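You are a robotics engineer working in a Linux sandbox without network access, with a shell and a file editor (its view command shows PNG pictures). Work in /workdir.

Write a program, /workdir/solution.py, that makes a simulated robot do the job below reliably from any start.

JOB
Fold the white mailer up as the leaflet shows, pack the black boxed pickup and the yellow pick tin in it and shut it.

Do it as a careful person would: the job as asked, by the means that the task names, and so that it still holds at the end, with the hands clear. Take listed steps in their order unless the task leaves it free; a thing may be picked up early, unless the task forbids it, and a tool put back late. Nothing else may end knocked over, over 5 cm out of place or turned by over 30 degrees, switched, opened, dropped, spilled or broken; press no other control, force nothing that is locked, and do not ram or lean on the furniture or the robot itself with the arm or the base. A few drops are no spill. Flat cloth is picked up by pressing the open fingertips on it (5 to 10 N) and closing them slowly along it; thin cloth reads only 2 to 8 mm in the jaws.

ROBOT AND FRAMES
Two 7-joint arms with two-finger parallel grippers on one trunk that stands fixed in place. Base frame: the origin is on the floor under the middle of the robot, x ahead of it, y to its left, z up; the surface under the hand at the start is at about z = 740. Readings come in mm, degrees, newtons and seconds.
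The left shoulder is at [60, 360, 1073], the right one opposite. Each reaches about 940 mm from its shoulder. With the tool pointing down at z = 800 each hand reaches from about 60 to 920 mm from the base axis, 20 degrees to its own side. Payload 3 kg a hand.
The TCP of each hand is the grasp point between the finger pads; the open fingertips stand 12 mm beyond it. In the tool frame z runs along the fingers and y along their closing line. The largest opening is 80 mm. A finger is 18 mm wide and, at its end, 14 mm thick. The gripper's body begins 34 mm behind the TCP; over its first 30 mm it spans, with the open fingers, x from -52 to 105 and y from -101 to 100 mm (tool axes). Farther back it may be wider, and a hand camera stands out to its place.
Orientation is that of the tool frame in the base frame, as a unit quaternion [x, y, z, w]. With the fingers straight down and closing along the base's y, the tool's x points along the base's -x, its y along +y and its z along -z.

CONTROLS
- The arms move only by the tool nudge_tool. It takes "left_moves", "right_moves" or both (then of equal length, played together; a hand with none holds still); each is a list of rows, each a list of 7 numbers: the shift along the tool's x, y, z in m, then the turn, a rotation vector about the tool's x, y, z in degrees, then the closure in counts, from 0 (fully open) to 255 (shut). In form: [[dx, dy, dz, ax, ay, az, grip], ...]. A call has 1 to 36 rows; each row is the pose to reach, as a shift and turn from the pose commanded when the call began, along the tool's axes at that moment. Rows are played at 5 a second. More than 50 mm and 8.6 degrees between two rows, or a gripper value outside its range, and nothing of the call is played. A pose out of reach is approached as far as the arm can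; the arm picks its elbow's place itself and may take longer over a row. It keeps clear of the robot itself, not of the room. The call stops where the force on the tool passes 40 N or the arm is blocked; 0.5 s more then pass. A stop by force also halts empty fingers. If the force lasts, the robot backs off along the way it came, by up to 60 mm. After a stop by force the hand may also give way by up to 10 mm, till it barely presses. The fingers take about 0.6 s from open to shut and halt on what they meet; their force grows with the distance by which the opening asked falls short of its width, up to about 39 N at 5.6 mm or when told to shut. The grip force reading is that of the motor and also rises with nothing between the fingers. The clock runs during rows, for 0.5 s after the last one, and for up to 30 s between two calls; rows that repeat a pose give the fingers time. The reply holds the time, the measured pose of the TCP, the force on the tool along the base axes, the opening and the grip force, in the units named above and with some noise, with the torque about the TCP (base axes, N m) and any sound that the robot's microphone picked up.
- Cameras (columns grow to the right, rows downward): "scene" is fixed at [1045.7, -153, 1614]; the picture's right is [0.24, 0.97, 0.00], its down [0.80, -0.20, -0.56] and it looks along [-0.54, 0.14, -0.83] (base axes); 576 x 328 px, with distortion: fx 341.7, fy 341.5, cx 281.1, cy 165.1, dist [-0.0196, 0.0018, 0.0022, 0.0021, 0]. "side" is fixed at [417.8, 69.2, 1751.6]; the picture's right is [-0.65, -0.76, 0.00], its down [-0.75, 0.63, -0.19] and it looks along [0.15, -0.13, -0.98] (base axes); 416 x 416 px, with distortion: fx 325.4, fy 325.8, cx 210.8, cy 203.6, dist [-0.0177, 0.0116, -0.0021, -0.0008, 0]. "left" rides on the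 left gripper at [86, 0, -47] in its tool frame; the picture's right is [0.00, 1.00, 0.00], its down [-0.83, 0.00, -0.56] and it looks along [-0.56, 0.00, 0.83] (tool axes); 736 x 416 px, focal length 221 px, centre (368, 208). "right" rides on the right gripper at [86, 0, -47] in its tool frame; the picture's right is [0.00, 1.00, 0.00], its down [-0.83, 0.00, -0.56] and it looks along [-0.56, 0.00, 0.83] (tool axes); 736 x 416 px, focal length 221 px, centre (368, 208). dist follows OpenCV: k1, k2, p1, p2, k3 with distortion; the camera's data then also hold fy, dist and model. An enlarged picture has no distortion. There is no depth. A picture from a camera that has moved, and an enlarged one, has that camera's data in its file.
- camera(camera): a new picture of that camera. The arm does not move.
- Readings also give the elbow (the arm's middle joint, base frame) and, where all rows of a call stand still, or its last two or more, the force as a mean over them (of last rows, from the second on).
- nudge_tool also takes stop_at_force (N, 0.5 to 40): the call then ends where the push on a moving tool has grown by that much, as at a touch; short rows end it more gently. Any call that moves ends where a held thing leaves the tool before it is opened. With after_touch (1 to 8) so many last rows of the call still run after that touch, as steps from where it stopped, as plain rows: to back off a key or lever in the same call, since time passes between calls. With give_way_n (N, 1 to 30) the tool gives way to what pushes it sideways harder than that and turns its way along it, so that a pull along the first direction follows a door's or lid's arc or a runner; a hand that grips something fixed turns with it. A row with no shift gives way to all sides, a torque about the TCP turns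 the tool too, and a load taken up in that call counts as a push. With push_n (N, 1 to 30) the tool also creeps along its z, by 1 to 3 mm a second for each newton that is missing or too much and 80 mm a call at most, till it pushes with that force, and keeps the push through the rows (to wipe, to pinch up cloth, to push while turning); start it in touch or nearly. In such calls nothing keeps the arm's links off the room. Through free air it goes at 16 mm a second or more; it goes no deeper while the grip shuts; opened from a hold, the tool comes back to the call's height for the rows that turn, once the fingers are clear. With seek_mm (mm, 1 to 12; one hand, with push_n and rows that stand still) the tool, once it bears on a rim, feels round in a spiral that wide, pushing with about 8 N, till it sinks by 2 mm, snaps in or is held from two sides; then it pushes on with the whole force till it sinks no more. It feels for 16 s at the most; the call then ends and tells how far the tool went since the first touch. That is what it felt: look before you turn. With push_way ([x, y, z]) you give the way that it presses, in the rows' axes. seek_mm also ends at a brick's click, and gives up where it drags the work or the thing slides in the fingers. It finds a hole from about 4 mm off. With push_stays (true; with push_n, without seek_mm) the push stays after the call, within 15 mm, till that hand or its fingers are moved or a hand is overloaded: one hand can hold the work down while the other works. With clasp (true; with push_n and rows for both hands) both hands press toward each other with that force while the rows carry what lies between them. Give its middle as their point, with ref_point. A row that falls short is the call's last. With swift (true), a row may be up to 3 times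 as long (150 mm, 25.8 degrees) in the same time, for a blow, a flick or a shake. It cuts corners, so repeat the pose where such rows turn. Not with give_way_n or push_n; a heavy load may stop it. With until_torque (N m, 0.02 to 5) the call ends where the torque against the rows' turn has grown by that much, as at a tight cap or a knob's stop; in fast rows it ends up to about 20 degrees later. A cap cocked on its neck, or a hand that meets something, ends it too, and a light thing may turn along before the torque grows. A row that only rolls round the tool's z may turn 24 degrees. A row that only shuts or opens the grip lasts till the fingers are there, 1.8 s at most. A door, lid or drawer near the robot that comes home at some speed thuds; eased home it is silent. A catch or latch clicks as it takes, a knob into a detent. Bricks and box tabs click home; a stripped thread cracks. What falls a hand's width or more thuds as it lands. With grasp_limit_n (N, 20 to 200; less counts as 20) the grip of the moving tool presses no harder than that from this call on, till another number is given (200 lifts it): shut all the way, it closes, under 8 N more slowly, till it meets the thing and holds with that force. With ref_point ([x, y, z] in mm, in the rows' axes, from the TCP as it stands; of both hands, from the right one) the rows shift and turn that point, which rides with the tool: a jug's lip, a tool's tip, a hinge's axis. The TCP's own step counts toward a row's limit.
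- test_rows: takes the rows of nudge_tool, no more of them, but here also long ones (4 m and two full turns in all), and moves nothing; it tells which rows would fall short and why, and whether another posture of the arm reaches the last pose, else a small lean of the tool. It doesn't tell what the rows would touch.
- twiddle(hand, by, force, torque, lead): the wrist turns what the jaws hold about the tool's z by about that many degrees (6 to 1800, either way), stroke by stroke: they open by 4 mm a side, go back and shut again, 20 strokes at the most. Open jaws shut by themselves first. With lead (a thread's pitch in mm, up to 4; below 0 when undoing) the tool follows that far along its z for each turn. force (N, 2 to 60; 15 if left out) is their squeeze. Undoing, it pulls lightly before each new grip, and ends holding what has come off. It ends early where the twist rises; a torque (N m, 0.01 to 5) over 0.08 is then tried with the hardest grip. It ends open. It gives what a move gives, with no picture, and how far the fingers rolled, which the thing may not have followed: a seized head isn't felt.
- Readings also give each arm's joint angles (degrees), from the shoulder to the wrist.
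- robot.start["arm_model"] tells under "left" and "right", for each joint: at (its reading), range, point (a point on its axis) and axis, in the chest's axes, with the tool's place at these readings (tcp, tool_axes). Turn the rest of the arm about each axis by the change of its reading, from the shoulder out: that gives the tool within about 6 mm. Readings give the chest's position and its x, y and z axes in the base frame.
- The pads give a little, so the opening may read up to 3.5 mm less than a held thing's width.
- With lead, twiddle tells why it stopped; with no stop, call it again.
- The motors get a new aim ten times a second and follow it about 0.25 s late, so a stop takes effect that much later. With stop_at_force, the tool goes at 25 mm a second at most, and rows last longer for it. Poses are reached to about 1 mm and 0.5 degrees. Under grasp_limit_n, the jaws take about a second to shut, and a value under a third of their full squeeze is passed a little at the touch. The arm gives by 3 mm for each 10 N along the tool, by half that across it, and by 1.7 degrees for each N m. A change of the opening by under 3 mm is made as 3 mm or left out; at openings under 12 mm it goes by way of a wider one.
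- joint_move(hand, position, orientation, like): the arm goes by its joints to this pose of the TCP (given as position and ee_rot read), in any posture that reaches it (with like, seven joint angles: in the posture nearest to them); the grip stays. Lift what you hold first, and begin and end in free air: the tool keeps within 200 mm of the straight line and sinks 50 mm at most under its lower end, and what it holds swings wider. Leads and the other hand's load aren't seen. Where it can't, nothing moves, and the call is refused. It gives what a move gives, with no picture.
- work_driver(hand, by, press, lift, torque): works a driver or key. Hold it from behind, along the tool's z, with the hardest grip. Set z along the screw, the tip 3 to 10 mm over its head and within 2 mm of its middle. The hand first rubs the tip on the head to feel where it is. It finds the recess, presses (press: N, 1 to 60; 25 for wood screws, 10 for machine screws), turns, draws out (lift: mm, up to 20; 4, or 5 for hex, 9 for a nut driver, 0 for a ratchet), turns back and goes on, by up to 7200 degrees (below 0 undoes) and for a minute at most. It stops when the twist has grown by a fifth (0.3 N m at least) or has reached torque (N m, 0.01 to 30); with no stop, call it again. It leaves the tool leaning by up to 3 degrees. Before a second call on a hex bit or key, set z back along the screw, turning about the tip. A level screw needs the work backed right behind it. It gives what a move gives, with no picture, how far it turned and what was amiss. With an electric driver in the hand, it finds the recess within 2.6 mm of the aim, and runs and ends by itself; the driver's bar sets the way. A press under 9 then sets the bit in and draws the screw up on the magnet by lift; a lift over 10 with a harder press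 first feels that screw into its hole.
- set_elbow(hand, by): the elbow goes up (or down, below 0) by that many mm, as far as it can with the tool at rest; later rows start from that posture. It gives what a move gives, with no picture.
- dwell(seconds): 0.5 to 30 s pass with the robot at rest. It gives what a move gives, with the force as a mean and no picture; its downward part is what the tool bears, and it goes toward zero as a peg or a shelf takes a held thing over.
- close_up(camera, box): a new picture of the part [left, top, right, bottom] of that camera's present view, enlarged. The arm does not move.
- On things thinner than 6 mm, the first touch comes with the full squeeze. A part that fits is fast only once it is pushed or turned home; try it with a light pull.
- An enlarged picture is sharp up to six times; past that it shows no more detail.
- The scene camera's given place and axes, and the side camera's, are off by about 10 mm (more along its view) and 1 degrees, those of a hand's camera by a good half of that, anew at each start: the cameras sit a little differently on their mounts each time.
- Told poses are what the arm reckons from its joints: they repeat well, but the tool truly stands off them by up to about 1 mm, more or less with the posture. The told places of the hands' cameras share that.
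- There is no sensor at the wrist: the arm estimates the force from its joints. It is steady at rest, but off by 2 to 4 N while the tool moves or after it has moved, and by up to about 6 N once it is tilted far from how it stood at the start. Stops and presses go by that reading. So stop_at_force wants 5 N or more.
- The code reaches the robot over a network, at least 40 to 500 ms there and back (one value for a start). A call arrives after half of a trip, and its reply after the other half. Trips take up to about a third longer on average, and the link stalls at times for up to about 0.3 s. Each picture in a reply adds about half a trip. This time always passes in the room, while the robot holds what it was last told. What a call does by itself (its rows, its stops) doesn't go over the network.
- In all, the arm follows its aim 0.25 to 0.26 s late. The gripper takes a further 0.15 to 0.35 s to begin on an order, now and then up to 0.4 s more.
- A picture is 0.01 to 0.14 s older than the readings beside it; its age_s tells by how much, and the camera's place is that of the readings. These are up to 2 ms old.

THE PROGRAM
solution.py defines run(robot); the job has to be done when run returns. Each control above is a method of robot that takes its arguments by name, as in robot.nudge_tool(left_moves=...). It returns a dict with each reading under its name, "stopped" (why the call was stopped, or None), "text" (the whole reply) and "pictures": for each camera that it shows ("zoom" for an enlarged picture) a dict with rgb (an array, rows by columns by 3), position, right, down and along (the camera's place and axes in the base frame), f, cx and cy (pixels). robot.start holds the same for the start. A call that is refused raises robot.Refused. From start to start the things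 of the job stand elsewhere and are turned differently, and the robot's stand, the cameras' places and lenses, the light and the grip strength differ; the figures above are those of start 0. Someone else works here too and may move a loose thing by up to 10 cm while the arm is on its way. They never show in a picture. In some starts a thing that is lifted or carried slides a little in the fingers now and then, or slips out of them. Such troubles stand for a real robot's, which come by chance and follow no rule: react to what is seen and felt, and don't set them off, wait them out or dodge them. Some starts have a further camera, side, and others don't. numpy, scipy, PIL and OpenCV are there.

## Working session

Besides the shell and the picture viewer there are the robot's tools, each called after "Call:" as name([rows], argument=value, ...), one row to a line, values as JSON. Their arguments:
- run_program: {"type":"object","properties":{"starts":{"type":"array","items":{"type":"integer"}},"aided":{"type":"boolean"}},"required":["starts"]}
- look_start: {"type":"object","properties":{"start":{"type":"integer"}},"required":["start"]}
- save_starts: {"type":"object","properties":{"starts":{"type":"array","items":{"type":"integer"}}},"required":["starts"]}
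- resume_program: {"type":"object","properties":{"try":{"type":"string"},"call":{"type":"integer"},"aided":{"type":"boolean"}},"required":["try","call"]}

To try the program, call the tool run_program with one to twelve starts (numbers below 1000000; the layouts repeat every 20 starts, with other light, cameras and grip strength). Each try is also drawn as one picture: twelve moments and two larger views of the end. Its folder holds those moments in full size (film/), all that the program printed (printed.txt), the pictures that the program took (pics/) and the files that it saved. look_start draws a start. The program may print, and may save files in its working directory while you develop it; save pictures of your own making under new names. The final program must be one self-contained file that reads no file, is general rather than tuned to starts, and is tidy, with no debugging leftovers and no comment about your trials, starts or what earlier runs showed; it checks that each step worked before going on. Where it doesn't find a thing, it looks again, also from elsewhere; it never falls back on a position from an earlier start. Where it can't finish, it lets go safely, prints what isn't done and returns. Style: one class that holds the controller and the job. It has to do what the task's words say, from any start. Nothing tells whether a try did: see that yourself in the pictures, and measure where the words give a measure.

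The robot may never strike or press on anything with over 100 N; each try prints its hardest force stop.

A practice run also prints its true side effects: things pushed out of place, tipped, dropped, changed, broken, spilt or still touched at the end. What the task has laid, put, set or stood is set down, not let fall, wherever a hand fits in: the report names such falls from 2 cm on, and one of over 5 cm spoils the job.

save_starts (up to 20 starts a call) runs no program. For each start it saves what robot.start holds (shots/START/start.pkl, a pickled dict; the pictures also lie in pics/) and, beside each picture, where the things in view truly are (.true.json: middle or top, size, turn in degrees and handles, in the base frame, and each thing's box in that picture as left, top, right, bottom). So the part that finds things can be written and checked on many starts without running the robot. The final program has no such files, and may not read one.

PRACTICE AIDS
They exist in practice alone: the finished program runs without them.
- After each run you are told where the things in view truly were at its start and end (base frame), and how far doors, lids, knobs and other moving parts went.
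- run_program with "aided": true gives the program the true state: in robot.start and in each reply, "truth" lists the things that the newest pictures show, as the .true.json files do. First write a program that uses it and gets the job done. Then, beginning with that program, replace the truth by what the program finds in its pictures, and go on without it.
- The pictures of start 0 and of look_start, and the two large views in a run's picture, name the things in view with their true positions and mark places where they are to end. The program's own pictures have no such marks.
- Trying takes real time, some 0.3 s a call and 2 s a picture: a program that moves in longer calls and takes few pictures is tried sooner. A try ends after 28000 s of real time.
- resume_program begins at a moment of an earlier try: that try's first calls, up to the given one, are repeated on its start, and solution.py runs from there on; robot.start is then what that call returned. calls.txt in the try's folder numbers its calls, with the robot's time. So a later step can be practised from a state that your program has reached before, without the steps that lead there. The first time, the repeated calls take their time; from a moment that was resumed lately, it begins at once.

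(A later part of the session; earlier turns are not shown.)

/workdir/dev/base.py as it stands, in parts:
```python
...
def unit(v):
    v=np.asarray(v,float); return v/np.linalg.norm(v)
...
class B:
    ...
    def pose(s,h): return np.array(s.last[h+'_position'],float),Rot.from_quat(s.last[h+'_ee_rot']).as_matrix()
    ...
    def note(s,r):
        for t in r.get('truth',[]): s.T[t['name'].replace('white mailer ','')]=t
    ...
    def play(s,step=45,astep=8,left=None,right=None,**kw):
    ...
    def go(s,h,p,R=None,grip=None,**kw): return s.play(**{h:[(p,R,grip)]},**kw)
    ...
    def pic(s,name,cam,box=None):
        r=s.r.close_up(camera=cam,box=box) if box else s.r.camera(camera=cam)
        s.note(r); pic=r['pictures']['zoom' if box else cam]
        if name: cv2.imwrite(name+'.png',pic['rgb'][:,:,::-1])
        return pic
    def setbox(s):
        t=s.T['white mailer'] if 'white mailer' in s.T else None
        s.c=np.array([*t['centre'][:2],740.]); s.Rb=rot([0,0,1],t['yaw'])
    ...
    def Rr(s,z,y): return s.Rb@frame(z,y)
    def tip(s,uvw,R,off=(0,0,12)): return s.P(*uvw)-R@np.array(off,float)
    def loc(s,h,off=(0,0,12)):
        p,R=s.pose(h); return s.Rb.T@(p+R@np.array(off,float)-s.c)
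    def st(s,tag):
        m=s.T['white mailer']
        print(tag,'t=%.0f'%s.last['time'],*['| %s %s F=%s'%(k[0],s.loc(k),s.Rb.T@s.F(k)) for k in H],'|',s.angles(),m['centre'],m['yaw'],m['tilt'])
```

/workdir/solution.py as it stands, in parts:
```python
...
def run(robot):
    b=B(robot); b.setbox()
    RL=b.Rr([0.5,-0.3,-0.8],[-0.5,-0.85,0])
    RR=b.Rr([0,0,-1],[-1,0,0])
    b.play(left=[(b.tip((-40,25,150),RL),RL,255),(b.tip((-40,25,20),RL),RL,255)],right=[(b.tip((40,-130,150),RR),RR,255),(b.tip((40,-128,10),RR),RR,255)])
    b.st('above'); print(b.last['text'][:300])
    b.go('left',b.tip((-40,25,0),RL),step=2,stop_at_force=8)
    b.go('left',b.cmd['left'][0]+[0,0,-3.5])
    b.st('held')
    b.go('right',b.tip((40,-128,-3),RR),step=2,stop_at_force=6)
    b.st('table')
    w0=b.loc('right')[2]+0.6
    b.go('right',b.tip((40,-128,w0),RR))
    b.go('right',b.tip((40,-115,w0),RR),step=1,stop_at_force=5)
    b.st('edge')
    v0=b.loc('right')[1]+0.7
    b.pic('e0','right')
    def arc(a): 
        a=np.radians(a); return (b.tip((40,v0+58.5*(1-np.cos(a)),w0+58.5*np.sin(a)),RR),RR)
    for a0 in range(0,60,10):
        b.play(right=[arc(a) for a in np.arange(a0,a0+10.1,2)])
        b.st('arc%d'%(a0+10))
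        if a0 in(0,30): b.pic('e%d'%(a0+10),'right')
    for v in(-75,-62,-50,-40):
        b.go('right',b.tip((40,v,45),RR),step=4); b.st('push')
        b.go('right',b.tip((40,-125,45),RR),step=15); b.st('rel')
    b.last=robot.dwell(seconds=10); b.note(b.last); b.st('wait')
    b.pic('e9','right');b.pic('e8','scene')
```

Call:
run_program(starts=[1], aided=true)

```text
start 1: the program ran to its end; ended at 57 s after 26 calls; force stops 0; side effects: mailer is still touched; picture: runs/004_start1/film.png
truly, at the start (base frame, mm): white mailer middle [405.0, 94.0, 741.0], turned -86.0 degrees; black boxed pickup middle [483.0, 349.0, 749.0], turned -71.0 degrees; white mailer inside top [409.0, 94.0, 743.0], turned -86.0 degrees; yellow pick tin middle [458.0, -303.0, 748.0], turned -120.0 degrees; white mailer right back ear middle [494.0, -9.0, 741.0], turned to 0.0 degrees (shut 90.0, open 0.0); white mailer left inner wall middle [393.0, 276.0, 741.0], turned to 0.0 degrees (shut 90.0, open 0.0); white mailer right lid wing middle [577.0, 6.0, 741.0], turned to 0.0 degrees (shut 90.0, open 0.0); white mailer left back ear middle [480.0, 207.0, 741.0], turned to 0.0 degrees (shut 90.0, open 0.0); white mailer right inner wall middle [417.0, -89.0, 741.0], turned to 0.0 degrees (shut 90.0, open 0.0); white mailer left wall top middle [395.0, 244.0, 741.0], turned to 0.0 degrees (shut 90.0, open 0.0); white mailer right wall top middle [415.0, -57.0, 741.0], turned to 0.0 degrees (shut 90.0, open 0.0); white mailer left outer wall middle [397.0, 211.0, 741.0], turned to -0.0 degrees (shut 90.0, open 0.0); white mailer right outer wall middle [413.0, -24.0, 741.0], turned to -0.0 degrees (shut 90.0, open 0.0); white mailer left lid wing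 middle [564.0, 203.0, 741.0], turned to 0.0 degrees (shut 90.0, open 0.0); white mailer back wall middle [488.0, 99.0, 741.0], turned to -0.0 degrees (shut 90.0, open 0.0); white mailer left front ear middle [316.0, 196.0, 741.0], turned to -0.0 degrees (shut 90.0, open 0.0)
truly, at the end (base frame, mm): white mailer middle [412.0, 94.0, 741.0], turned -85.0 degrees; black boxed pickup middle [483.0, 349.0, 749.0], turned -71.0 degrees; white mailer inside top [416.0, 95.0, 743.0], turned -85.0 degrees; yellow pick tin middle [458.0, -303.0, 748.0], turned -120.0 degrees; white mailer left outer wall middle [402.0, 212.0, 742.0], turned to 0.0 degrees (shut 90.0, open 0.0); white mailer back wall middle [495.0, 102.0, 741.0], turned to -0.0 degrees (shut 90.0, open 0.0); white mailer front wall middle [329.0, 87.0, 742.0], turned to 0.5 degrees (shut 90.0, open 0.0); white mailer left back ear middle [485.0, 210.0, 742.0], turned to 0.0 degrees (shut 90.0, open 0.0); white mailer right front ear middle [340.0, -21.0, 742.0], turned to 0.0 degrees (shut 90.0, open 0.0); white mailer left wall top middle [399.0, 245.0, 742.0], turned to -0.0 degrees (shut 90.0, open 0.0); white mailer left front ear middle [321.0, 196.0, 742.0], turned to 0.0 degrees (shut 90.0, open 0.0); white mailer left inner wall middle [396.0, 277.0, 742.0], turned to -0.0 degrees (shut 90.0, open 0.0); white mailer lid middle [577.0, 109.0, 742.0], turned to 0.0 degrees (shut 90.0, open 0.0); white mailer left lid wing middle [569.0, 207.0, 742.0], turned to 0.0 degrees (shut 90.0, open 0.0); white mailer right outer wall middle [422.0, -23.0, 742.0], turned to 0.0 degrees (shut 90.0, open 0.0); white mailer right back ear middle [503.0, -7.0, 742.0], turned to 0.0 degrees (shut 90.0, open 0.0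)
truly, parts that move: white mailer right back ear turns from 90 (shut) to 0 (open) degrees: 0 at the start, 0 to 0 on the way, 0 at the end; white mailer left inner wall turns from 90 (shut) to 0 (open) degrees: 0 at the start, 0 to 0 on the way, -0 at the end; white mailer right lid wing turns from 90 (shut) to 0 (open) degrees: 0 at the start, 0 to 0 on the way, 0 at the end; white mailer left back ear turns from 90 (shut) to 0 (open) degrees: 0 at the start, 0 to 0 on the way, 0 at the end; white mailer right inner wall turns from 90 (shut) to 0 (open) degrees: 0 at the start, 0 to 0 on the way, 0 at the end; white mailer left wall top turns from 90 (shut) to 0 (open) degrees: 0 at the start, 0 to 0 on the way, -0 at the end; white mailer right wall top turns from 90 (shut) to 0 (open) degrees: 0 at the start, 0 to 0 on the way, -0 at the end; white mailer left outer wall turns from 90 (shut) to 0 (open) degrees: -0 at the start, -0 to -0 on the way, 0 at the end
IW=-0 LLW=0 LOW=0 LWT=-0 lid=0 RBE=0 RFE=0 RIW=0 RLW=0 ROW=0 RWT=-0 [412.0, 94.0, 741.0] -85.0 0
arc50 t=23 | l [-40.2  25.5   8.3] F=[ 0.2 -0.6  1. ] | r [ 40.5 -94.2  45.6] F=[0.9 0.4 0.1] | BW=-0 FW=0 LBE=0 LFE=0 LIW=-0 LLW=0 LOW=0 LWT=-0 lid=0 RBE=0 RFE=0 RIW=0 RLW=0 ROW=0 RWT=-0 [412.0, 94.0, 741.0] -85.0 0
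arc60 t=25 | l [-40.1  25.6   8.3] F=[-0.1 -0.9  1.4] | r [ 40.1 -85.2  51.5] F=[ 2.1  0.3 -0.1] | BW=-0 FW=0 LBE=0 LFE=0 LIW=-0 LLW=0 LOW=0 LWT=-0 lid=0 RBE=0 RFE=0 RIW=0 RLW=0 ROW=0 RWT=-0 [412.0, 94.0, 741.0] -85.0 0
push t=26 | l [-40.   25.6   8.3] F=[ 0.3 -0.8  1.1] | r [ 40.5 -75.4  44.7] F=[2.6 1.3 0.2] | BW=-0 FW=0 LBE=0 LFE=0 LIW=-0 LLW=0 LOW=0 LWT=-0 lid=0 RBE=0 RFE=0 RIW=0 RLW=0 ROW=0 RWT=-0 [412.0, 94.0, 741.0] -85.0 0
rel t=28 | l [-40.2  25.5   8.3] F=[ 0.3 -0.4  0.8] | r [  40.2 -125.    44.6] F=[ 2.2  0.7 -0.1] | BW=-0 FW=0 LBE=0 LFE=0 LIW=-0 LLW=0 LOW=0 LWT=-0 lid=0 RBE=0 RFE=0 RIW=0 RLW=0 ROW=0 RWT=-0 [412.0, 94.0, 741.0] -85.0 0
push t=31 | l [-40.1  25.6   8.3] F=[-0.1 -1.   1.5] | r [ 40.2 -62.1  44.7] F=[2.2 0.4 0.1] | BW=-0 FW=0 LBE=0 LFE=0 LIW=-0 LLW=0 LOW=0 LWT=-0 lid=0 RBE=0 RFE=0 RIW=0 RLW=0 ROW=0 RWT=-0 [412.0, 94.0, 741.0] -85.0 0
rel t=33 | l [-40.2  25.6   8.3] F=[ 0.2 -0.1  1. ] | r [  40.  -124.6   44.4] F=[0.9 1.2 0.3] | BW=-0 FW=0 LBE=0 LFE=0 LIW=-0 LLW=0 LOW=0 LWT=-0 lid=0 RBE=0 RFE=0 RIW=0 RLW=0 ROW=0 RWT=-0 [412.0, 94.0, 741.0] -85.0 0
push t=37 | l [-40.1  25.6   8.3] F=[ 0.2 -0.9  1.5] | r [ 40.5 -49.9  44.5] F=[ 0.6  0.6 -1.3] | BW=-0 FW=0 LBE=0 LFE=0 LIW=-0 LLW=0 LOW=0 LWT=-0 lid=0 RBE=0 RFE=0 RIW=0 RLW=0 ROW=0 RWT=-0 [412.0, 94.0, 741.0] -85.0 0
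rel t=39 | l [-40.1  25.6   8.3] F=[ 0.5 -0.2  0.9] | r [  40.  -125.    44.8] F=[1.7 1.1 0.2] | BW=-0 FW=0 LBE=0 LFE=0 LIW=-0 LLW=0 LOW=0 LWT=-0 lid=0 RBE=0 RFE=0 RIW=0 RLW=0 ROW=0 RWT=-0 [412.0, 94.0, 742.0] -85.0 0
push t=44 | l [-40.1  25.6   8.3] F=[ 0.4 -0.9  1.5] | r [ 40.  -40.5  44.6] F=[1.3 0.5 0.3] | BW=-0 FW=0 LBE=0 LFE=0 LIW=-0 LLW=0 LOW=0 LWT=-0 lid=0 RBE=0 RFE=0 RIW=0 RLW=0 ROW=0 RWT=-0 [412.0, 94.0, 741.0] -85.0 0
rel t=46 | l [-40.3  25.6   8.3] F=[ 0.5 -0.4  0.6] | r [  40.4 -124.9   45.1] F=[ 1.  -0.4 -1. ] | BW=0 FW=0 LBE=0 LFE=0 LIW=-0 LLW=0 LOW=0 LWT=-0 lid=0 RBE=0 RFE=0 RIW=0 RLW=0 ROW=0 RWT=-0 [412.0, 94.0, 742.0] -85.0 0
wait t=57 | l [-40.2  25.5   8.3] F=[ 0.3 -0.7  1.3] | r [  39.9 -125.    45.1] F=[ 0.7 -0.3 -0.6] | BW=-0 FW=0 LBE=0 LFE=0 LIW=-0 LLW=0 LOW=0 LWT=-0 lid=0 RBE=0 RFE=0 RIW=0 RLW=0 ROW=0 RWT=-0 [412.0, 94.0, 741.0] -85.0 0
```

```bash
cd /workdir; cat > dev/pr.sh <<'E'
#!/bin/bash
d=$(ls -d /workdir/runs/* | tail -1); echo $d; cut -c1-${1:-230} $d/printed.txt
E
chmod +x dev/pr.sh; dev/pr.sh | head -22
```

```text
/workdir/runs/004_start1
above t=3 | l [-40.   25.3  19.7] F=[-0.4 -0.5  0.9] | r [  39.9 -128.5    9.9] F=[ 1.5 -1.3  0. ] | BW=-0 FW=0 LBE=0 LFE=-0 LIW=0 LLW=0 LOW=-0 LWT=0 lid=-0 RBE=0 RFE=-0 RIW=0 RLW=0 ROW=-0 RWT=0 [405.0, 94.0, 741.0] -86.0 0
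time: 3.4
left_position: [430.7, 141.9, 769.4]
left_ee_rot: [-0.499, 0.81, -0.16, -0.264]
left_force: [-0.5, 0.4, 0.9]
left_ft_torque: [0.18, 0.07, 0.04]
left_width: 0.0
left_grip_force: 26.5
left_joint angles: [9.5, 24.5, 12.5, 140.1, 59.7, 36.2, 29.1]
left_elbow: [258.1, 309.2, 1327.1]
right_posit
STOP stopped in row 8 (left hand): the force on the tool changed by as much as was asked; the commanded pose now lies on the row's line, as far along as the tool got
held t=6 | l [-40.1  25.6   8.1] F=[-0.9 -3.4  9.8] | r [  40.3 -128.2    9.9] F=[ 1.4 -1.1 -0.5] | BW=0 FW=0 LBE=0 LFE=0 LIW=-0 LLW=0 LOW=0 LWT=-0 lid=-0 RBE=0 RFE=0 RIW=0 RLW=0 ROW=0 RWT=0 [405.0, 94.0, 741.0] -86.0 0
STOP stopped in row 7 (right hand): the force on the tool changed by as much as was asked; the commanded pose now lies on the row's line, as far along as the tool got
table t=9 | l [-40.2  25.6   8.3] F=[-0.5 -1.   1.3] | r [  40.3 -128.1    0.3] F=[ 2.6 -1.3  0.1] | BW=-0 FW=0 LBE=0 LFE=0 LIW=-0 LLW=0 LOW=0 LWT=-0 lid=0 RBE=0 RFE=0 RIW=0 RLW=0 ROW=0 RWT=0 [405.0, 94.0, 741.0] -86.0 0
edge t=13 | l [-40.1  25.6   8.3] F=[ 0.2 -0.3  1. ] | r [  40.5 -115.4    0.6] F=[ 1.6 -2.  -0.4] | BW=-0 FW=-0 LBE=0 LFE=0 LIW=-0 LLW=0 LOW=0 LWT=-0 lid=0 RBE=0 RFE=0 RIW=0 RLW=0 ROW=0 RWT=0 [411.0, 94.0, 742.0] -85.0 0
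arc10 t=15 | l [-40.2  25.4   8.3] F=[ 0.2 -0.7  0.8] | r [  40.3 -114.    11.1] F=[ 1.1  0.2 -1. ] | BW=0 FW=0 LBE=0 LFE=0 LIW=-0 LLW=0 LOW=0 LWT=-0 lid=0 RBE=0 RFE=0 RIW=0 RLW=0 ROW=0 RWT=0 [412.0, 94.0, 741.0] -85.0 0
arc20 t=17 | l [-40.1  25.6   8.3] F=[-0.4 -0.9  1.2] | r [  39.9 -111.    20.5] F=[ 1.3  1.1 -0.8] | BW=-0 FW=0 LBE=0 LFE=0 LIW=-0 LLW=0 LOW=0 LWT=-0 lid=0 RBE=0 RFE=0 RIW=0 RLW=0 ROW=0 RWT=0 [412.0, 94.0, 741.0] -85.0 0
arc30 t=19 | l [-40.1  25.6   8.3] F=[ 0.1 -0.7  1.2] | r [  40.1 -106.8   29.9] F=[ 1.7  1.2 -1.3] | BW=-0 FW=0 LBE=0 LFE=0 LIW=-0 LLW=0 LOW=0 LWT=-0 lid=0 RBE=0 RFE=0 RIW=0 RLW=0 ROW=0 RWT=-0 [412.0, 94.0, 741.0] -85.0 0
arc40 t=21 | l [-40.1  25.6   8.3] F=[ 0.4 -0.5  1. ] | r [  39.7 -101.2   38.1] F=[ 1.6  0.5 -1.1] | BW=-0 FW=0 LBE=0 LFE=0 LIW=-0 LLW=0 LOW=0 LWT=-0 lid=0 RBE=0 RFE=0 RIW=0 RLW=0 ROW=0 RWT=-0 [412.0, 94.0, 741.0] -85.0 0
arc50 t=23 | l [-40.2  25.5   8.3] F=[ 0.2 -0.6  1. ] | r [ 40.5 -94.2  45.6] F=[0.9 0.4 0.1] | BW=-0 FW=0 LBE=0 LFE=0 LIW=-0 LLW=0 LOW=0 LWT=-0 lid=0 RBE=0 RFE=0 RIW=0 RLW=0 ROW=0 RWT=-0 [412.0, 94.0, 741.0] -85.0 0
```

```bash
cd /workdir; cat >> dev/base.py <<'E'
    def hold(s,h,n=15,rows=3,way=(0,0,-1)):
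        R=s.cmd[h][1]
        s.last=s.r.nudge_tool(**{h+'_moves':[[0,0,0,0,0,0,s.grip[h]]]*rows},push_n=n,push_stays=True,push_way=[float(x) for x in R.T@unit(way)])
        s.note(s.last); s.cmd[h]=s.pose(h)
        return s.last
    def an(s,*names):
        d={(''.join(w[0] for w in k.split()).upper() if k!='lid' else k):t['now'] for k,t in s.T.items() if 'now' in t}
        return ' '.join('%s=%.0f'%(k,v) for k,v in sorted(d.items()) if abs(v)>0.8)
    angles=an
E
cat dev/base.py > solution.py; cat >> solution.py <<'E'
def run(robot):
    b=B(robot); b.setbox()
    RL=b.Rr([0.5,-0.3,-0.8],[-0.5,-0.85,0])
    RR=b.Rr([0,0,-1],[-1,0,0])
    b.play(left=[(b.tip((-40,25,150),RL),RL,255),(b.tip((-40,25,12),RL),RL,255)],right=[(b.tip((40,-130,150),RR),RR,255),(b.tip((40,-128,10),RR),RR,255)])
    r=b.hold('left',15,8); print(r['text'][-400:])
    b.st('held')
    b.go('right',b.tip((40,-128,-3),RR),step=2,stop_at_force=6)
    b.st('table')
    w0=b.loc('right')[2]+0.3
    b.go('right',b.tip((40,-128,w0),RR))
    b.go('right',b.tip((40,-115,w0),RR),step=1,stop_at_force=5)
    b.st('edge')
    v0=b.loc('right')[1]+0.7
    b.pic('e0','right')
    def arc(a): 
        a=np.radians(a); return (b.tip((40,v0+58.5*(1-np.cos(a)),w0+58.5*np.sin(a)),RR),RR)
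    b.play(right=[arc(0)]); b.st('pre')
    for a0 in range(0,60,10):
        b.play(right=[arc(a) for a in np.arange(a0,a0+10.1,2)])
        b.st('arc%d'%(a0+10))
        if a0 in(0,30): b.pic('e%d'%(a0+10),'right')
    for v in(-75,-62,-50,-40):
        b.go('right',b.tip((40,v,45),RR),step=4); b.st('push')
        b.go('right',b.tip((40,-125,45),RR),step=15); b.st('rel')
    b.last=robot.dwell(seconds=10); b.note(b.last); b.st('wait')
    b.pic('e9','right');b.pic('e8','scene')
    print('\n'*40)
E
```

```text
(no output)
```

Call:
run_program(starts=[1], aided=true)

```text
start 1: the program ran to its end; ended at 57 s after 26 calls; force stops 0; side effects: mailer is still touched; picture: runs/005_start1/film.png
truly, at the start (base frame, mm): white mailer middle [405.0, 94.0, 741.0], turned -86.0 degrees; black boxed pickup middle [483.0, 349.0, 749.0], turned -71.0 degrees; white mailer inside top [409.0, 94.0, 743.0], turned -86.0 degrees; yellow pick tin middle [458.0, -303.0, 748.0], turned -120.0 degrees; white mailer right back ear middle [494.0, -9.0, 741.0], turned to 0.0 degrees (shut 90.0, open 0.0); white mailer left inner wall middle [393.0, 276.0, 741.0], turned to 0.0 degrees (shut 90.0, open 0.0); white mailer right lid wing middle [577.0, 6.0, 741.0], turned to 0.0 degrees (shut 90.0, open 0.0); white mailer left back ear middle [480.0, 207.0, 741.0], turned to 0.0 degrees (shut 90.0, open 0.0); white mailer right inner wall middle [417.0, -89.0, 741.0], turned to 0.0 degrees (shut 90.0, open 0.0); white mailer left wall top middle [395.0, 244.0, 741.0], turned to 0.0 degrees (shut 90.0, open 0.0); white mailer right wall top middle [415.0, -57.0, 741.0], turned to 0.0 degrees (shut 90.0, open 0.0); white mailer left outer wall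 middle [397.0, 211.0, 741.0], turned to -0.0 degrees (shut 90.0, open 0.0); white mailer right outer wall middle [413.0, -24.0, 741.0], turned to -0.0 degrees (shut 90.0, open 0.0); white mailer left lid wing middle [564.0, 203.0, 741.0], turned to 0.0 degrees (shut 90.0, open 0.0); white mailer back wall middle [488.0, 99.0, 741.0], turned to -0.0 degrees (shut 90.0, open 0.0); white mailer left front ear middle [316.0, 196.0, 741.0], turned to -0.0 degrees (shut 90.0, open 0.0)
truly, at the end (base frame, mm): white mailer middle [406.0, 94.0, 741.0], turned -86.0 degrees; black boxed pickup middle [483.0, 349.0, 749.0], turned -71.0 degrees; white mailer inside top [410.0, 94.0, 743.0], turned -86.0 degrees; yellow pick tin middle [458.0, -303.0, 748.0], turned -120.0 degrees; white mailer back wall middle [490.0, 100.0, 741.0], turned to 0.0 degrees (shut 90.0, open 0.0); white mailer left outer wall middle [398.0, 211.0, 742.0], turned to 0.0 degrees (shut 90.0, open 0.0); white mailer front wall middle [323.0, 88.0, 742.0], turned to 0.0 degrees (shut 90.0, open 0.0); white mailer left back ear middle [480.0, 208.0, 742.0], turned to 0.0 degrees (shut 90.0, open 0.0); white mailer right front ear middle [332.0, -21.0, 742.0], turned to 0.0 degrees (shut 90.0, open 0.0); white mailer left wall top middle [395.0, 244.0, 742.0], turned to -0.0 degrees (shut 90.0, open 0.0); white mailer left front ear middle [316.0, 196.0, 742.0], turned to 0.0 degrees (shut 90.0, open 0.0); white mailer left inner wall middle [393.0, 276.0, 742.0], turned to -0.0 degrees (shut 90.0, open 0.0); white mailer lid middle [571.0, 106.0, 741.0], turned to -0.0 degrees (shut 90.0, open 0.0); white mailer left lid wing middle [565.0, 204.0, 741.0], turned to 0.0 degrees (shut 90.0, open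 0.0); white mailer right outer wall middle [415.0, -24.0, 742.0], turned to -0.0 degrees (shut 90.0, open 0.0); white mailer right back ear middle [496.0, -9.0, 742.0], turned to 0.0 degrees (shut 90.0, open 0.0)
truly, parts that move: white mailer right back ear turns from 90 (shut) to 0 (open) degrees: 0 at the start, 0 to 0 on the way, 0 at the end; white mailer left inner wall turns from 90 (shut) to 0 (open) degrees: 0 at the start, 0 to 0 on the way, -0 at the end; white mailer right lid wing turns from 90 (shut) to 0 (open) degrees: 0 at the start, 0 to 0 on the way, 0 at the end; white mailer left back ear turns from 90 (shut) to 0 (open) degrees: 0 at the start, 0 to 0 on the way, 0 at the end; white mailer right inner wall turns from 90 (shut) to 0 (open) degrees: 0 at the start, 0 to 0 on the way, 0 at the end; white mailer left wall top turns from 90 (shut) to 0 (open) degrees: 0 at the start, 0 to 0 on the way, -0 at the end; white mailer right wall top turns from 90 (shut) to 0 (open) degrees: 0 at the start, 0 to 0 on the way, -0 at the end; white mailer left outer wall turns from 90 (shut) to 0 (open) degrees: -0 at the start, -0 to -0 on the way, 0 at the end
  -3.8 14.1] | r [  40.1 -128.8    0.2] F=[ 1.6  0.1 -0.7] |  [405.0, 94.0, 741.0] -86.0 0
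STOP stopped in row 9 (right hand): the force on the tool changed by as much as was asked; the commanded pose now lies on the row's line, as far along as the tool got
edge t=11 | l [-40.2  26.    8. ] F=[-1.1 -3.1 13. ] | r [  39.8 -121.4    0.7] F=[ 1.8 -0.4 -0.6] |  [406.0, 94.0, 741.0] -86.0 0
pre t=12 | l [-40.2  26.    8. ] F=[ 0.5 -3.  15.4] | r [  40.4 -120.7    0.9] F=[ 1.6 -0.4 -0.3] |  [406.0, 94.0, 741.0] -86.0 0
arc10 t=14 | l [-40.2  26.    8. ] F=[ 0.4 -3.  15.3] | r [  40.6 -120.1   10.3] F=[ 0.3 -0.  -2.3] |  [406.0, 94.0, 741.0] -86.0 0
arc20 t=16 | l [-40.2  26.    8. ] F=[-0.  -3.4 16.1] | r [  40.1 -117.2   20.1] F=[ 0.7 -0.3 -1.3] |  [406.0, 94.0, 741.0] -86.0 0
arc30 t=18 | l [-40.2  26.    8. ] F=[ 0.2 -3.1 15.7] | r [  39.9 -112.8   29.3] F=[ 1.9 -0.2 -1.5] |  [406.0, 94.0, 741.0] -86.0 0
arc40 t=20 | l [-40.2  26.    8. ] F=[ 0.2 -3.1 16. ] | r [  40.4 -107.    37.7] F=[ 1.  0. -1.] |  [406.0, 94.0, 741.0] -86.0 0
arc50 t=22 | l [-40.2  26.    8. ] F=[ 0.3 -3.  15.5] | r [  40.1 -100.1   44.9] F=[2.6 1.1 0.1] |  [406.0, 94.0, 741.0] -86.0 0
arc60 t=24 | l [-40.2  26.1   8. ] F=[ 0.3 -3.  15.6] | r [ 39.6 -91.6  50.9] F=[ 2.5  0.9 -1.5] |  [406.0, 94.0, 741.0] -86.0 0
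push t=26 | l [-40.2  26.1   8. ] F=[-0.  -3.2 15.8] | r [ 40.2 -74.8  44.8] F=[2.  0.5 0.3] |  [406.0, 94.0, 741.0] -86.0 0
rel t=27 | l [-40.2  26.1   8. ] F=[ 0.7 -2.7 15.1] | r [  40.7 -125.    44.7] F=[1.8 1.  0.1] |  [406.0, 94.0, 741.0] -86.0 0
push t=31 | l [-40.2  26.1   8. ] F=[ 0.1 -3.2 15.9] | r [ 40.  -62.4  44.8] F=[ 1.3 -0.3  0.1] |  [406.0, 94.0, 741.0] -86.0 0
rel t=32 | l [-40.2  26.1   8. ] F=[ 0.3 -2.8 15.4] | r [  40.  -124.8   44.4] F=[ 2.2  0.2 -0.7] |  [406.0, 94.0, 741.0] -86.0 0
push t=37 | l [-40.2  26.1   8. ] F=[ 0.3 -3.  15.3] | r [ 40.4 -50.   45.3] F=[ 2.3  0.1 -0.9] |  [406.0, 94.0, 741.0] -86.0 0
rel t=39 | l [-40.2  26.1   8. ] F=[ 0.5 -2.7 15.2] | r [  39.7 -125.4   44.8] F=[ 1.2  0.6 -0.6] |  [406.0, 94.0, 741.0] -86.0 0
push t=44 | l [-40.2  26.1   8. ] F=[ 0.2 -3.3 16.1] | r [ 39.7 -40.   45.3] F=[ 2.2  1.2 -0.4] |  [406.0, 94.0, 741.0] -86.0 0
rel t=46 | l [-40.2  26.1   8. ] F=[ 0.2 -2.5 14.5] | r [  40.1 -125.6   44.8] F=[ 1.5  1.6 -0.7] |  [406.0, 94.0, 741.0] -86.0 0
wait t=56 | l [-40.2  26.2   8. ] F=[ 0.3 -2.9 15.5] | r [  40.2 -125.3   44.7] F=[ 1.5  1.6 -0.8] |  [406.0, 94.0, 741.0] -86.0 0
```

```bash
cd /workdir; dev/pr.sh | grep .
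```

```text
/workdir/runs/005_start1
 -1.2, -0.8]
right_mean force: [-1.02, -1.28, -0.74]
right_ft_torque: [0.07, -0.2, 0.04]
right_width: 0.0
right_grip_force: 28.2
right_joint angles: [46.3, 25.6, 11.5, 141.7, -19.9, 14.1, 72.2]
right_elbow: [193.0, -197.1, 1323.0]
left joints allow a turn about the tool's z of: [320.0, -90.0]
chest position: [-0.2, 0.0, 1073.0]
chest axes: [[1.0, 0.0, 0.0003], [0.0, 1.0, 0.0], [-0.0003, 0.0, 1.0]]
held t=6 | l [-39.7  25.    8. ] F=[ 0.2 -3.5 13.7] | r [  40.3 -128.5    9.8] F=[ 1.1 -1.1 -0.8] |  [405.0, 94.0, 741.0] -86.0 0
STOP stopped in row 7 (right hand): the force on the tool changed by as much as was asked; the commanded pose now lies on the row's line, as far along as the tool got
table t=8 | l [-39.7  25.    8. ] F=[ 0.  -3.8 14.1] | r [  40.1 -128.8    0.2] F=[ 1.6  0.1 -0.7] |  [405.0, 94.0, 741.0] -86.0 0
STOP stopped in row 9 (right hand): the force on the tool changed by as much as was asked; the commanded pose now lies on the row's line, as far along as the tool got
edge t=11 | l [-40.2  26.    8. ] F=[-1.1 -3.1 13. ] | r [  39.8 -121.4    0.7] F=[ 1.8 -0.4 -0.6] |  [406.0, 94.0, 741.0] -86.0 0
pre t=12 | l [-40.2  26.    8. ] F=[ 0.5 -3.  15.4] | r [  40.4 -120.7    0.9] F=[ 1.6 -0.4 -0.3] |  [406.0, 94.0, 741.0] -86.0 0
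arc10 t=14 | l [-40.2  26.    8. ] F=[ 0.4 -3.  15.3] | r [  40.6 -120.1   10.3] F=[ 0.3 -0.  -2.3] |  [406.0, 94.0, 741.0] -86.0 0
arc20 t=16 | l [-40.2  26.    8. ] F=[-0.  -3.4 16.1] | r [  40.1 -117.2   20.1] F=[ 0.7 -0.3 -1.3] |  [406.0, 94.0, 741.0] -86.0 0
arc30 t=18 | l [-40.2  26.    8. ] F=[ 0.2 -3.1 15.7] | r [  39.9 -112.8   29.3] F=[ 1.9 -0.2 -1.5] |  [406.0, 94.0, 741.0] -86.0 0
arc40 t=20 | l [-40.2  26.    8. ] F=[ 0.2 -3.1 16. ] | r [  40.4 -107.    37.7] F=[ 1.  0. -1.] |  [406.0, 94.0, 741.0] -86.0 0
arc50 t=22 | l [-40.2  26.    8. ] F=[ 0.3 -3.  15.5] | r [  40.1 -100.1   44.9] F=[2.6 1.1 0.1] |  [406.0, 94.0, 741.0] -86.0 0
arc60 t=24 | l [-40.2  26.1   8. ] F=[ 0.3 -3.  15.6] | r [ 39.6 -91.6  50.9] F=[ 2.5  0.9 -1.5] |  [406.0, 94.0, 741.0] -86.0 0
push t=26 | l [-40.2  26.1   8. ] F=[-0.  -3.2 15.8] | r [ 40.2 -74.8  44.8] F=[2.  0.5 0.3] |  [406.0, 94.0, 741.0] -86.0 0
rel t=27 | l [-40.2  26.1   8. ] F=[ 0.7 -2.7 15.1] | r [  40.7 -125.    44.7] F=[1.8 1.  0.1] |  [406.0, 94.0, 741.0] -86.0 0
push t=31 | l [-40.2  26.1   8. ] F=[ 0.1 -3.2 15.9] | r [ 40.  -62.4  44.8] F=[ 1.3 -0.3  0.1] |  [406.0, 94.0, 741.0] -86.0 0
rel t=32 | l [-40.2  26.1   8. ] F=[ 0.3 -2.8 15.4] | r [  40.  -124.8   44.4] F=[ 2.2  0.2 -0.7] |  [406.0, 94.0, 741.0] -86.0 0
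push t=37 | l [-40.2  26.1   8. ] F=[ 0.3 -3.  15.3] | r [ 40.4 -50.   45.3] F=[ 2.3  0.1 -0.9] |  [406.0, 94.0, 741.0] -86.0 0
rel t=39 | l [-40.2  26.1   8. ] F=[ 0.5 -2.7 15.2] | r [  39.7 -125.4   44.8] F=[ 1.2  0.6 -0.6] |  [406.0, 94.0, 741.0] -86.0 0
push t=44 | l [-40.2  26.1   8. ] F=[ 0.2 -3.3 16.1] | r [ 39.7 -40.   45.3] F=[ 2.2  1.2 -0.4] |  [406.0, 94.0, 741.0] -86.0 0
rel t=46 | l [-40.2  26.1   8. ] F=[ 0.2 -2.5 14.5] | r [  40.1 -125.6   44.8] F=[ 1.5  1.6 -0.7] |  [406.0, 94.0, 741.0] -86.0 0
wait t=56 | l [-40.2  26.2   8. ] F=[ 0.3 -2.9 15.5] | r [  40.2 -125.3   44.7] F=[ 1.5  1.6 -0.8] |  [406.0, 94.0, 741.0] -86.0 0
```

```bash
cd /workdir; cat >> dev/base.py <<'E'
def print(*a):
    with open('log.txt','a') as f: f.write(' '.join(str(x) for x in a).replace('the force on the tool changed by as much as was asked; the commanded pose now lies on the row\'s line, as far along as the tool got','touch')+'\n')
E
cat > dev/pr.sh <<'E'
#!/bin/bash
d=$(ls -d /workdir/runs/* | tail -1); echo $d; cut -c1-${1:-230} $d/log.txt; tail -5 $d/printed.txt
E
cat dev/base.py > solution.py; cat >> solution.py <<'E'
def run(robot):
    b=B(robot); b.setbox()
    RL=b.Rr([0.5,-0.3,-0.8],[-0.5,-0.85,0])
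    RR=b.Rr([0,0,-1],[-1,0,0])
    b.play(left=[(b.tip((-40,25,150),RL),RL,255),(b.tip((-40,25,12),RL),RL,255)],right=[(b.tip((40,-130,150),RR),RR,255),(b.tip((40,-128,10),RR),RR,255)])
    r=b.hold('left',20,8)
    w0=0.3
    for pre in(1.5,3,4):
        b.go('right',b.tip((40,-128,10),RR))
        b.go('right',b.tip((40,-128,w0),RR))
        v0=-121.2+pre
        def arc(a): 
            a=np.radians(a); return (b.tip((40,v0+58.5*(1-np.cos(a)),w0+58.5*np.sin(a)),RR),RR)
        b.play(right=[arc(0)],step=2); b.st('pre%.1f'%pre)
        for a0 in range(0,60,10):
            b.play(right=[arc(a) for a in np.arange(a0,a0+10.1,2)])
            b.st('arc%d'%(a0+10))
            if b.T['front wall']['now']<3: break
        else: break
    b.pic('e1','right')
    for v in(-75,-62,-50,-40,-25):
        b.go('right',b.tip((40,v,40),RR),step=4); b.st('push')
        b.go('right',b.tip((40,-125,40),RR),step=15); b.st('rel')
    b.last=robot.dwell(seconds=10); b.note(b.last); b.st('wait')
    b.pic('e9','right');b.pic('e8','scene')
E
```

```text
(no output)
```

Call:
run_program(starts=[1], aided=true)

```text
start 1: the program ran to its end; ended at 63 s after 28 calls; force stops 1, the hardest at 40 N; side effects: mailer is still touched; picture: runs/006_start1/film.png
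truly, at the start (base frame, mm): white mailer middle [405.0, 94.0, 741.0], turned -86.0 degrees; black boxed pickup middle [483.0, 349.0, 749.0], turned -71.0 degrees; white mailer inside top [409.0, 94.0, 743.0], turned -86.0 degrees; yellow pick tin middle [458.0, -303.0, 748.0], turned -120.0 degrees; white mailer right back ear middle [494.0, -9.0, 741.0], turned to 0.0 degrees (shut 90.0, open 0.0); white mailer left inner wall middle [393.0, 276.0, 741.0], turned to 0.0 degrees (shut 90.0, open 0.0); white mailer right lid wing middle [577.0, 6.0, 741.0], turned to 0.0 degrees (shut 90.0, open 0.0); white mailer left back ear middle [480.0, 207.0, 741.0], turned to 0.0 degrees (shut 90.0, open 0.0); white mailer right inner wall middle [417.0, -89.0, 741.0], turned to 0.0 degrees (shut 90.0, open 0.0); white mailer left wall top middle [395.0, 244.0, 741.0], turned to 0.0 degrees (shut 90.0, open 0.0); white mailer right wall top middle [415.0, -57.0, 741.0], turned to 0.0 degrees (shut 90.0, open 0.0); white mailer left outer wall middle [397.0, 211.0, 741.0], turned to -0.0 degrees (shut 90.0, open 0.0); white mailer right outer wall middle [413.0, -24.0, 741.0], turned to -0.0 degrees (shut 90.0, open 0.0); white mailer left lid wing middle [564.0, 203.0, 741.0], turned to 0.0 degrees (shut 90.0, open 0.0); white mailer back wall middle [488.0, 99.0, 741.0], turned to -0.0 degrees (shut 90.0, open 0.0); white mailer left front ear middle [316.0, 196.0, 741.0], turned to -0.0 degrees (shut 90.0, open 0.0)
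truly, at the end (base frame, mm): white mailer middle [409.0, 93.0, 741.0], turned -86.0 degrees; black boxed pickup middle [483.0, 349.0, 749.0], turned -71.0 degrees; white mailer inside top [413.0, 94.0, 743.0], turned -86.0 degrees; yellow pick tin middle [458.0, -303.0, 748.0], turned -120.0 degrees; white mailer back wall middle [493.0, 100.0, 741.0], turned to -0.0 degrees (shut 90.0, open 0.0); white mailer left outer wall middle [400.0, 211.0, 742.0], turned to 0.0 degrees (shut 90.0, open 0.0); white mailer front wall middle [326.0, 87.0, 742.0], turned to 0.0 degrees (shut 90.0, open 0.0); white mailer left back ear middle [483.0, 208.0, 742.0], turned to 0.0 degrees (shut 90.0, open 0.0); white mailer right front ear middle [336.0, -21.0, 742.0], turned to 0.0 degrees (shut 90.0, open 0.0); white mailer left wall top middle [397.0, 244.0, 742.0], turned to -0.0 degrees (shut 90.0, open 0.0); white mailer left front ear middle [319.0, 195.0, 742.0], turned to 0.0 degrees (shut 90.0, open 0.0); white mailer left inner wall middle [395.0, 276.0, 742.0], turned to -0.0 degrees (shut 90.0, open 0.0); white mailer lid middle [574.0, 106.0, 741.0], turned to 0.0 degrees (shut 90.0, open 0.0); white mailer left lid wing middle [567.0, 204.0, 742.0], turned to 0.0 degrees (shut 90.0, open 0.0); white mailer right outer wall middle [418.0, -24.0, 742.0], turned to 0.0 degrees (shut 90.0, open 0.0); white mailer right back ear middle [499.0, -9.0, 742.0], turned to 0.0 degrees (shut 90.0, open 0.0)
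truly, parts that move: white mailer right back ear turns from 90 (shut) to 0 (open) degrees: 0 at the start, 0 to 0 on the way, 0 at the end; white mailer left inner wall turns from 90 (shut) to 0 (open) degrees: 0 at the start, 0 to 0 on the way, -0 at the end; white mailer right lid wing turns from 90 (shut) to 0 (open) degrees: 0 at the start, 0 to 0 on the way, 0 at the end; white mailer left back ear turns from 90 (shut) to 0 (open) degrees: 0 at the start, 0 to 0 on the way, 0 at the end; white mailer right inner wall turns from 90 (shut) to 0 (open) degrees: 0 at the start, 0 to 0 on the way, 0 at the end; white mailer left wall top turns from 90 (shut) to 0 (open) degrees: 0 at the start, 0 to 0 on the way, -0 at the end; white mailer right wall top turns from 90 (shut) to 0 (open) degrees: 0 at the start, 0 to 0 on the way, -0 at the end; white mailer left outer wall turns from 90 (shut) to 0 (open) degrees: -0 at the start, -0 to -0 on the way, 0 at the end
```

```bash
cd /workdir; dev/pr.sh | grep .
```

```text
/workdir/runs/006_start1
pre1.5 t=8 | l [-39.5  24.6   8.3] F=[0.  0.2 1.1] | r [  40.3 -120.1    0.3] F=[ 1.7 -0.1 -0.8] |  [407.0, 93.0, 742.0] -86.0 0
arc10 t=10 | l [-39.6  24.6   8.3] F=[-0.3  0.   1.3] | r [  40.2 -119.3   10.4] F=[1.8 1.5 0.3] |  [407.0, 93.0, 742.0] -86.0 0
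pre3.0 t=13 | l [-39.6  24.6   8.3] F=[0.  0.3 1.2] | r [  40.2 -119.1    0.6] F=[1.  0.1 0.1] |  [408.0, 93.0, 742.0] -86.0 0
arc10 t=15 | l [-39.6  24.6   8.3] F=[0.1 0.2 0.9] | r [  40.3 -117.7   10.2] F=[ 0.6  0.9 -0.3] |  [408.0, 93.0, 742.0] -86.0 0
pre4.0 t=18 | l [-39.5  24.6   8.3] F=[-0.2  0.2  1.2] | r [  40.3 -118.1    0.5] F=[ 0.8 -0.3 -0.8] |  [409.0, 93.0, 742.0] -86.0 0
arc10 t=20 | l [-39.5  24.6   8.3] F=[0.1 0.2 0.9] | r [  40.4 -116.8   10.5] F=[ 1.2  0.3 -1. ] |  [409.0, 93.0, 742.0] -86.0 0
push t=24 | l [-39.6  24.5   8.3] F=[0.  0.1 1. ] | r [ 39.8 -76.   40.3] F=[ 1.5  0.3 -1.5] |  [409.0, 93.0, 741.0] -86.0 0
rel t=25 | l [-39.5  24.6   8.3] F=[-0.1  0.3  0.9] | r [  40.1 -124.8   39.9] F=[1.2 0.7 0.4] |  [409.0, 93.0, 742.0] -86.0 0
push t=29 | l [-39.6  24.6   8.3] F=[-0.5  0.2  1. ] | r [ 40.5 -62.5  40.1] F=[1.3 1.7 1.3] |  [409.0, 93.0, 742.0] -86.0 0
rel t=31 | l [-39.5  24.5   8.3] F=[-0.3  0.3  1.3] | r [  39.9 -125.3   39.6] F=[ 1.6 -0.2 -0.2] |  [409.0, 93.0, 741.0] -86.0 0
push t=35 | l [-39.5  24.5   8.3] F=[-0.3  0.   1.2] | r [ 40.4 -50.5  39.8] F=[1.  1.6 0.7] |  [409.0, 93.0, 741.0] -86.0 0
rel t=37 | l [-39.5  24.5   8.3] F=[-0.2 -0.2  1.9] | r [  40.  -125.9   39.9] F=[ 2.2  0.7 -1.2] |  [409.0, 93.0, 741.0] -86.0 0
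push t=42 | l [-39.6  24.5   8.4] F=[-0.3  0.   1. ] | r [ 39.4 -41.   40.1] F=[ 1.3  1.5 -0.3] |  [409.0, 93.0, 742.0] -86.0 0
rel t=44 | l [-39.6  24.5   8.4] F=[-0.4  0.   0.9] | r [  40.4 -125.6   39.9] F=[2.4 0.6 0.8] |  [409.0, 93.0, 742.0] -86.0 0
push t=49 | l [-39.5  24.5   8.4] F=[-0.5  0.   1.1] | r [ 40.5 -25.4  39.6] F=[ 0.8 -0.5 -1. ] |  [409.0, 93.0, 741.0] -86.0 0
rel t=51 | l [-39.6  24.5   8.3] F=[-0.4 -0.1  1. ] | r [  39.8 -125.    39.9] F=[0.8 1.5 0.8] |  [409.0, 93.0, 741.0] -86.0 0
wait t=62 | l [-39.6  24.5   8.3] F=[-0.4 -0.1  1.1] | r [  39.8 -125.1   39.7] F=[0.6 1.5 0.8] |  [409.0, 93.0, 741.0] -86.0 0
```

```bash
cd /workdir; python3 - <<'E'
s=open('solution.py').read()
s=s.replace("    r=b.hold('left',20,8)\n","    b.go('left',b.tip((-40,25,0),RL),step=2,stop_at_force=8)\n    b.go('left',b.cmd['left'][0]+[0,0,-5],step=2); b.st('held')\n")
open('solution.py','w').write(s)
E
```

```text
(no output)
```

Call:
run_program(starts=[1], aided=true)

```text
start 1: the program ran to its end; ended at 64 s after 29 calls; force stops 1, the hardest at 40 N; side effects: mailer is still touched; picture: runs/007_start1/film.png
truly, at the start (base frame, mm): white mailer middle [405.0, 94.0, 741.0], turned -86.0 degrees; black boxed pickup middle [483.0, 349.0, 749.0], turned -71.0 degrees; white mailer inside top [409.0, 94.0, 743.0], turned -86.0 degrees; yellow pick tin middle [458.0, -303.0, 748.0], turned -120.0 degrees; white mailer right back ear middle [494.0, -9.0, 741.0], turned to 0.0 degrees (shut 90.0, open 0.0); white mailer left inner wall middle [393.0, 276.0, 741.0], turned to 0.0 degrees (shut 90.0, open 0.0); white mailer right lid wing middle [577.0, 6.0, 741.0], turned to 0.0 degrees (shut 90.0, open 0.0); white mailer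 left back ear middle [480.0, 207.0, 741.0], turned to 0.0 degrees (shut 90.0, open 0.0); white mailer right inner wall middle [417.0, -89.0, 741.0], turned to 0.0 degrees (shut 90.0, open 0.0); white mailer left wall top middle [395.0, 244.0, 741.0], turned to 0.0 degrees (shut 90.0, open 0.0); white mailer right wall top middle [415.0, -57.0, 741.0], turned to 0.0 degrees (shut 90.0, open 0.0); white mailer left outer wall middle [397.0, 211.0, 741.0], turned to -0.0 degrees (shut 90.0, open 0.0); white mailer right outer wall middle [413.0, -24.0, 741.0], turned to -0.0 degrees (shut 90.0, open 0.0); white mailer left lid wing middle [564.0, 203.0, 741.0], turned to 0.0 degrees (shut 90.0, open 0.0); white mailer back wall middle [488.0, 99.0, 741.0], turned to -0.0 degrees (shut 90.0, open 0.0); white mailer left front ear middle [316.0, 196.0, 741.0], turned to -0.0 degrees (shut 90.0, open 0.0)
truly, at the end (base frame, mm): white mailer middle [410.0, 94.0, 741.0], turned -85.0 degrees; black boxed pickup middle [483.0, 349.0, 749.0], turned -71.0 degrees; white mailer inside top [414.0, 94.0, 743.0], turned -85.0 degrees; yellow pick tin middle [458.0, -303.0, 748.0], turned -120.0 degrees; white mailer back wall middle [493.0, 101.0, 741.0], turned to -0.0 degrees (shut 90.0, open 0.0); white mailer front wall middle [327.0, 87.0, 742.0], turned to 1.3 degrees (shut 90.0, open 0.0); white mailer left outer wall middle [400.0, 212.0, 742.0], turned to 0.0 degrees (shut 90.0, open 0.0); white mailer left back ear middle [483.0, 209.0, 742.0], turned to 0.0 degrees (shut 90.0, open 0.0); white mailer right front ear middle [336.0, -21.0, 742.0], turned to 0.0 degrees (shut 90.0, open 0.0); white mailer left wall top middle [397.0, 245.0, 742.0], turned to -0.0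 degrees (shut 90.0, open 0.0); white mailer left front ear middle [319.0, 196.0, 742.0], turned to 0.0 degrees (shut 90.0, open 0.0); white mailer left inner wall middle [395.0, 277.0, 742.0], turned to -0.0 degrees (shut 90.0, open 0.0); white mailer lid middle [574.0, 108.0, 741.0], turned to 0.0 degrees (shut 90.0, open 0.0); white mailer left lid wing middle [567.0, 206.0, 742.0], turned to 0.0 degrees (shut 90.0, open 0.0); white mailer right outer wall middle [419.0, -23.0, 742.0], turned to 0.0 degrees (shut 90.0, open 0.0); white mailer right back ear middle [500.0, -7.0, 742.0], turned to 0.0 degrees (shut 90.0, open 0.0)
truly, parts that move: white mailer right back ear turns from 90 (shut) to 0 (open) degrees: 0 at the start, 0 to 0 on the way, 0 at the end; white mailer left inner wall turns from 90 (shut) to 0 (open) degrees: 0 at the start, 0 to 0 on the way, -0 at the end; white mailer right lid wing turns from 90 (shut) to 0 (open) degrees: 0 at the start, 0 to 0 on the way, 0 at the end; white mailer left back ear turns from 90 (shut) to 0 (open) degrees: 0 at the start, 0 to 0 on the way, 0 at the end; white mailer right inner wall turns from 90 (shut) to 0 (open) degrees: 0 at the start, 0 to 0 on the way, 0 at the end; white mailer left wall top turns from 90 (shut) to 0 (open) degrees: 0 at the start, 0 to 0 on the way, -0 at the end; white mailer right wall top turns from 90 (shut) to 0 (open) degrees: 0 at the start, 0 to 0 on the way, -0 at the end; white mailer left outer wall turns from 90 (shut) to 0 (open) degrees: -0 at the start, -0 to -0 on the way, 0 at the end
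```

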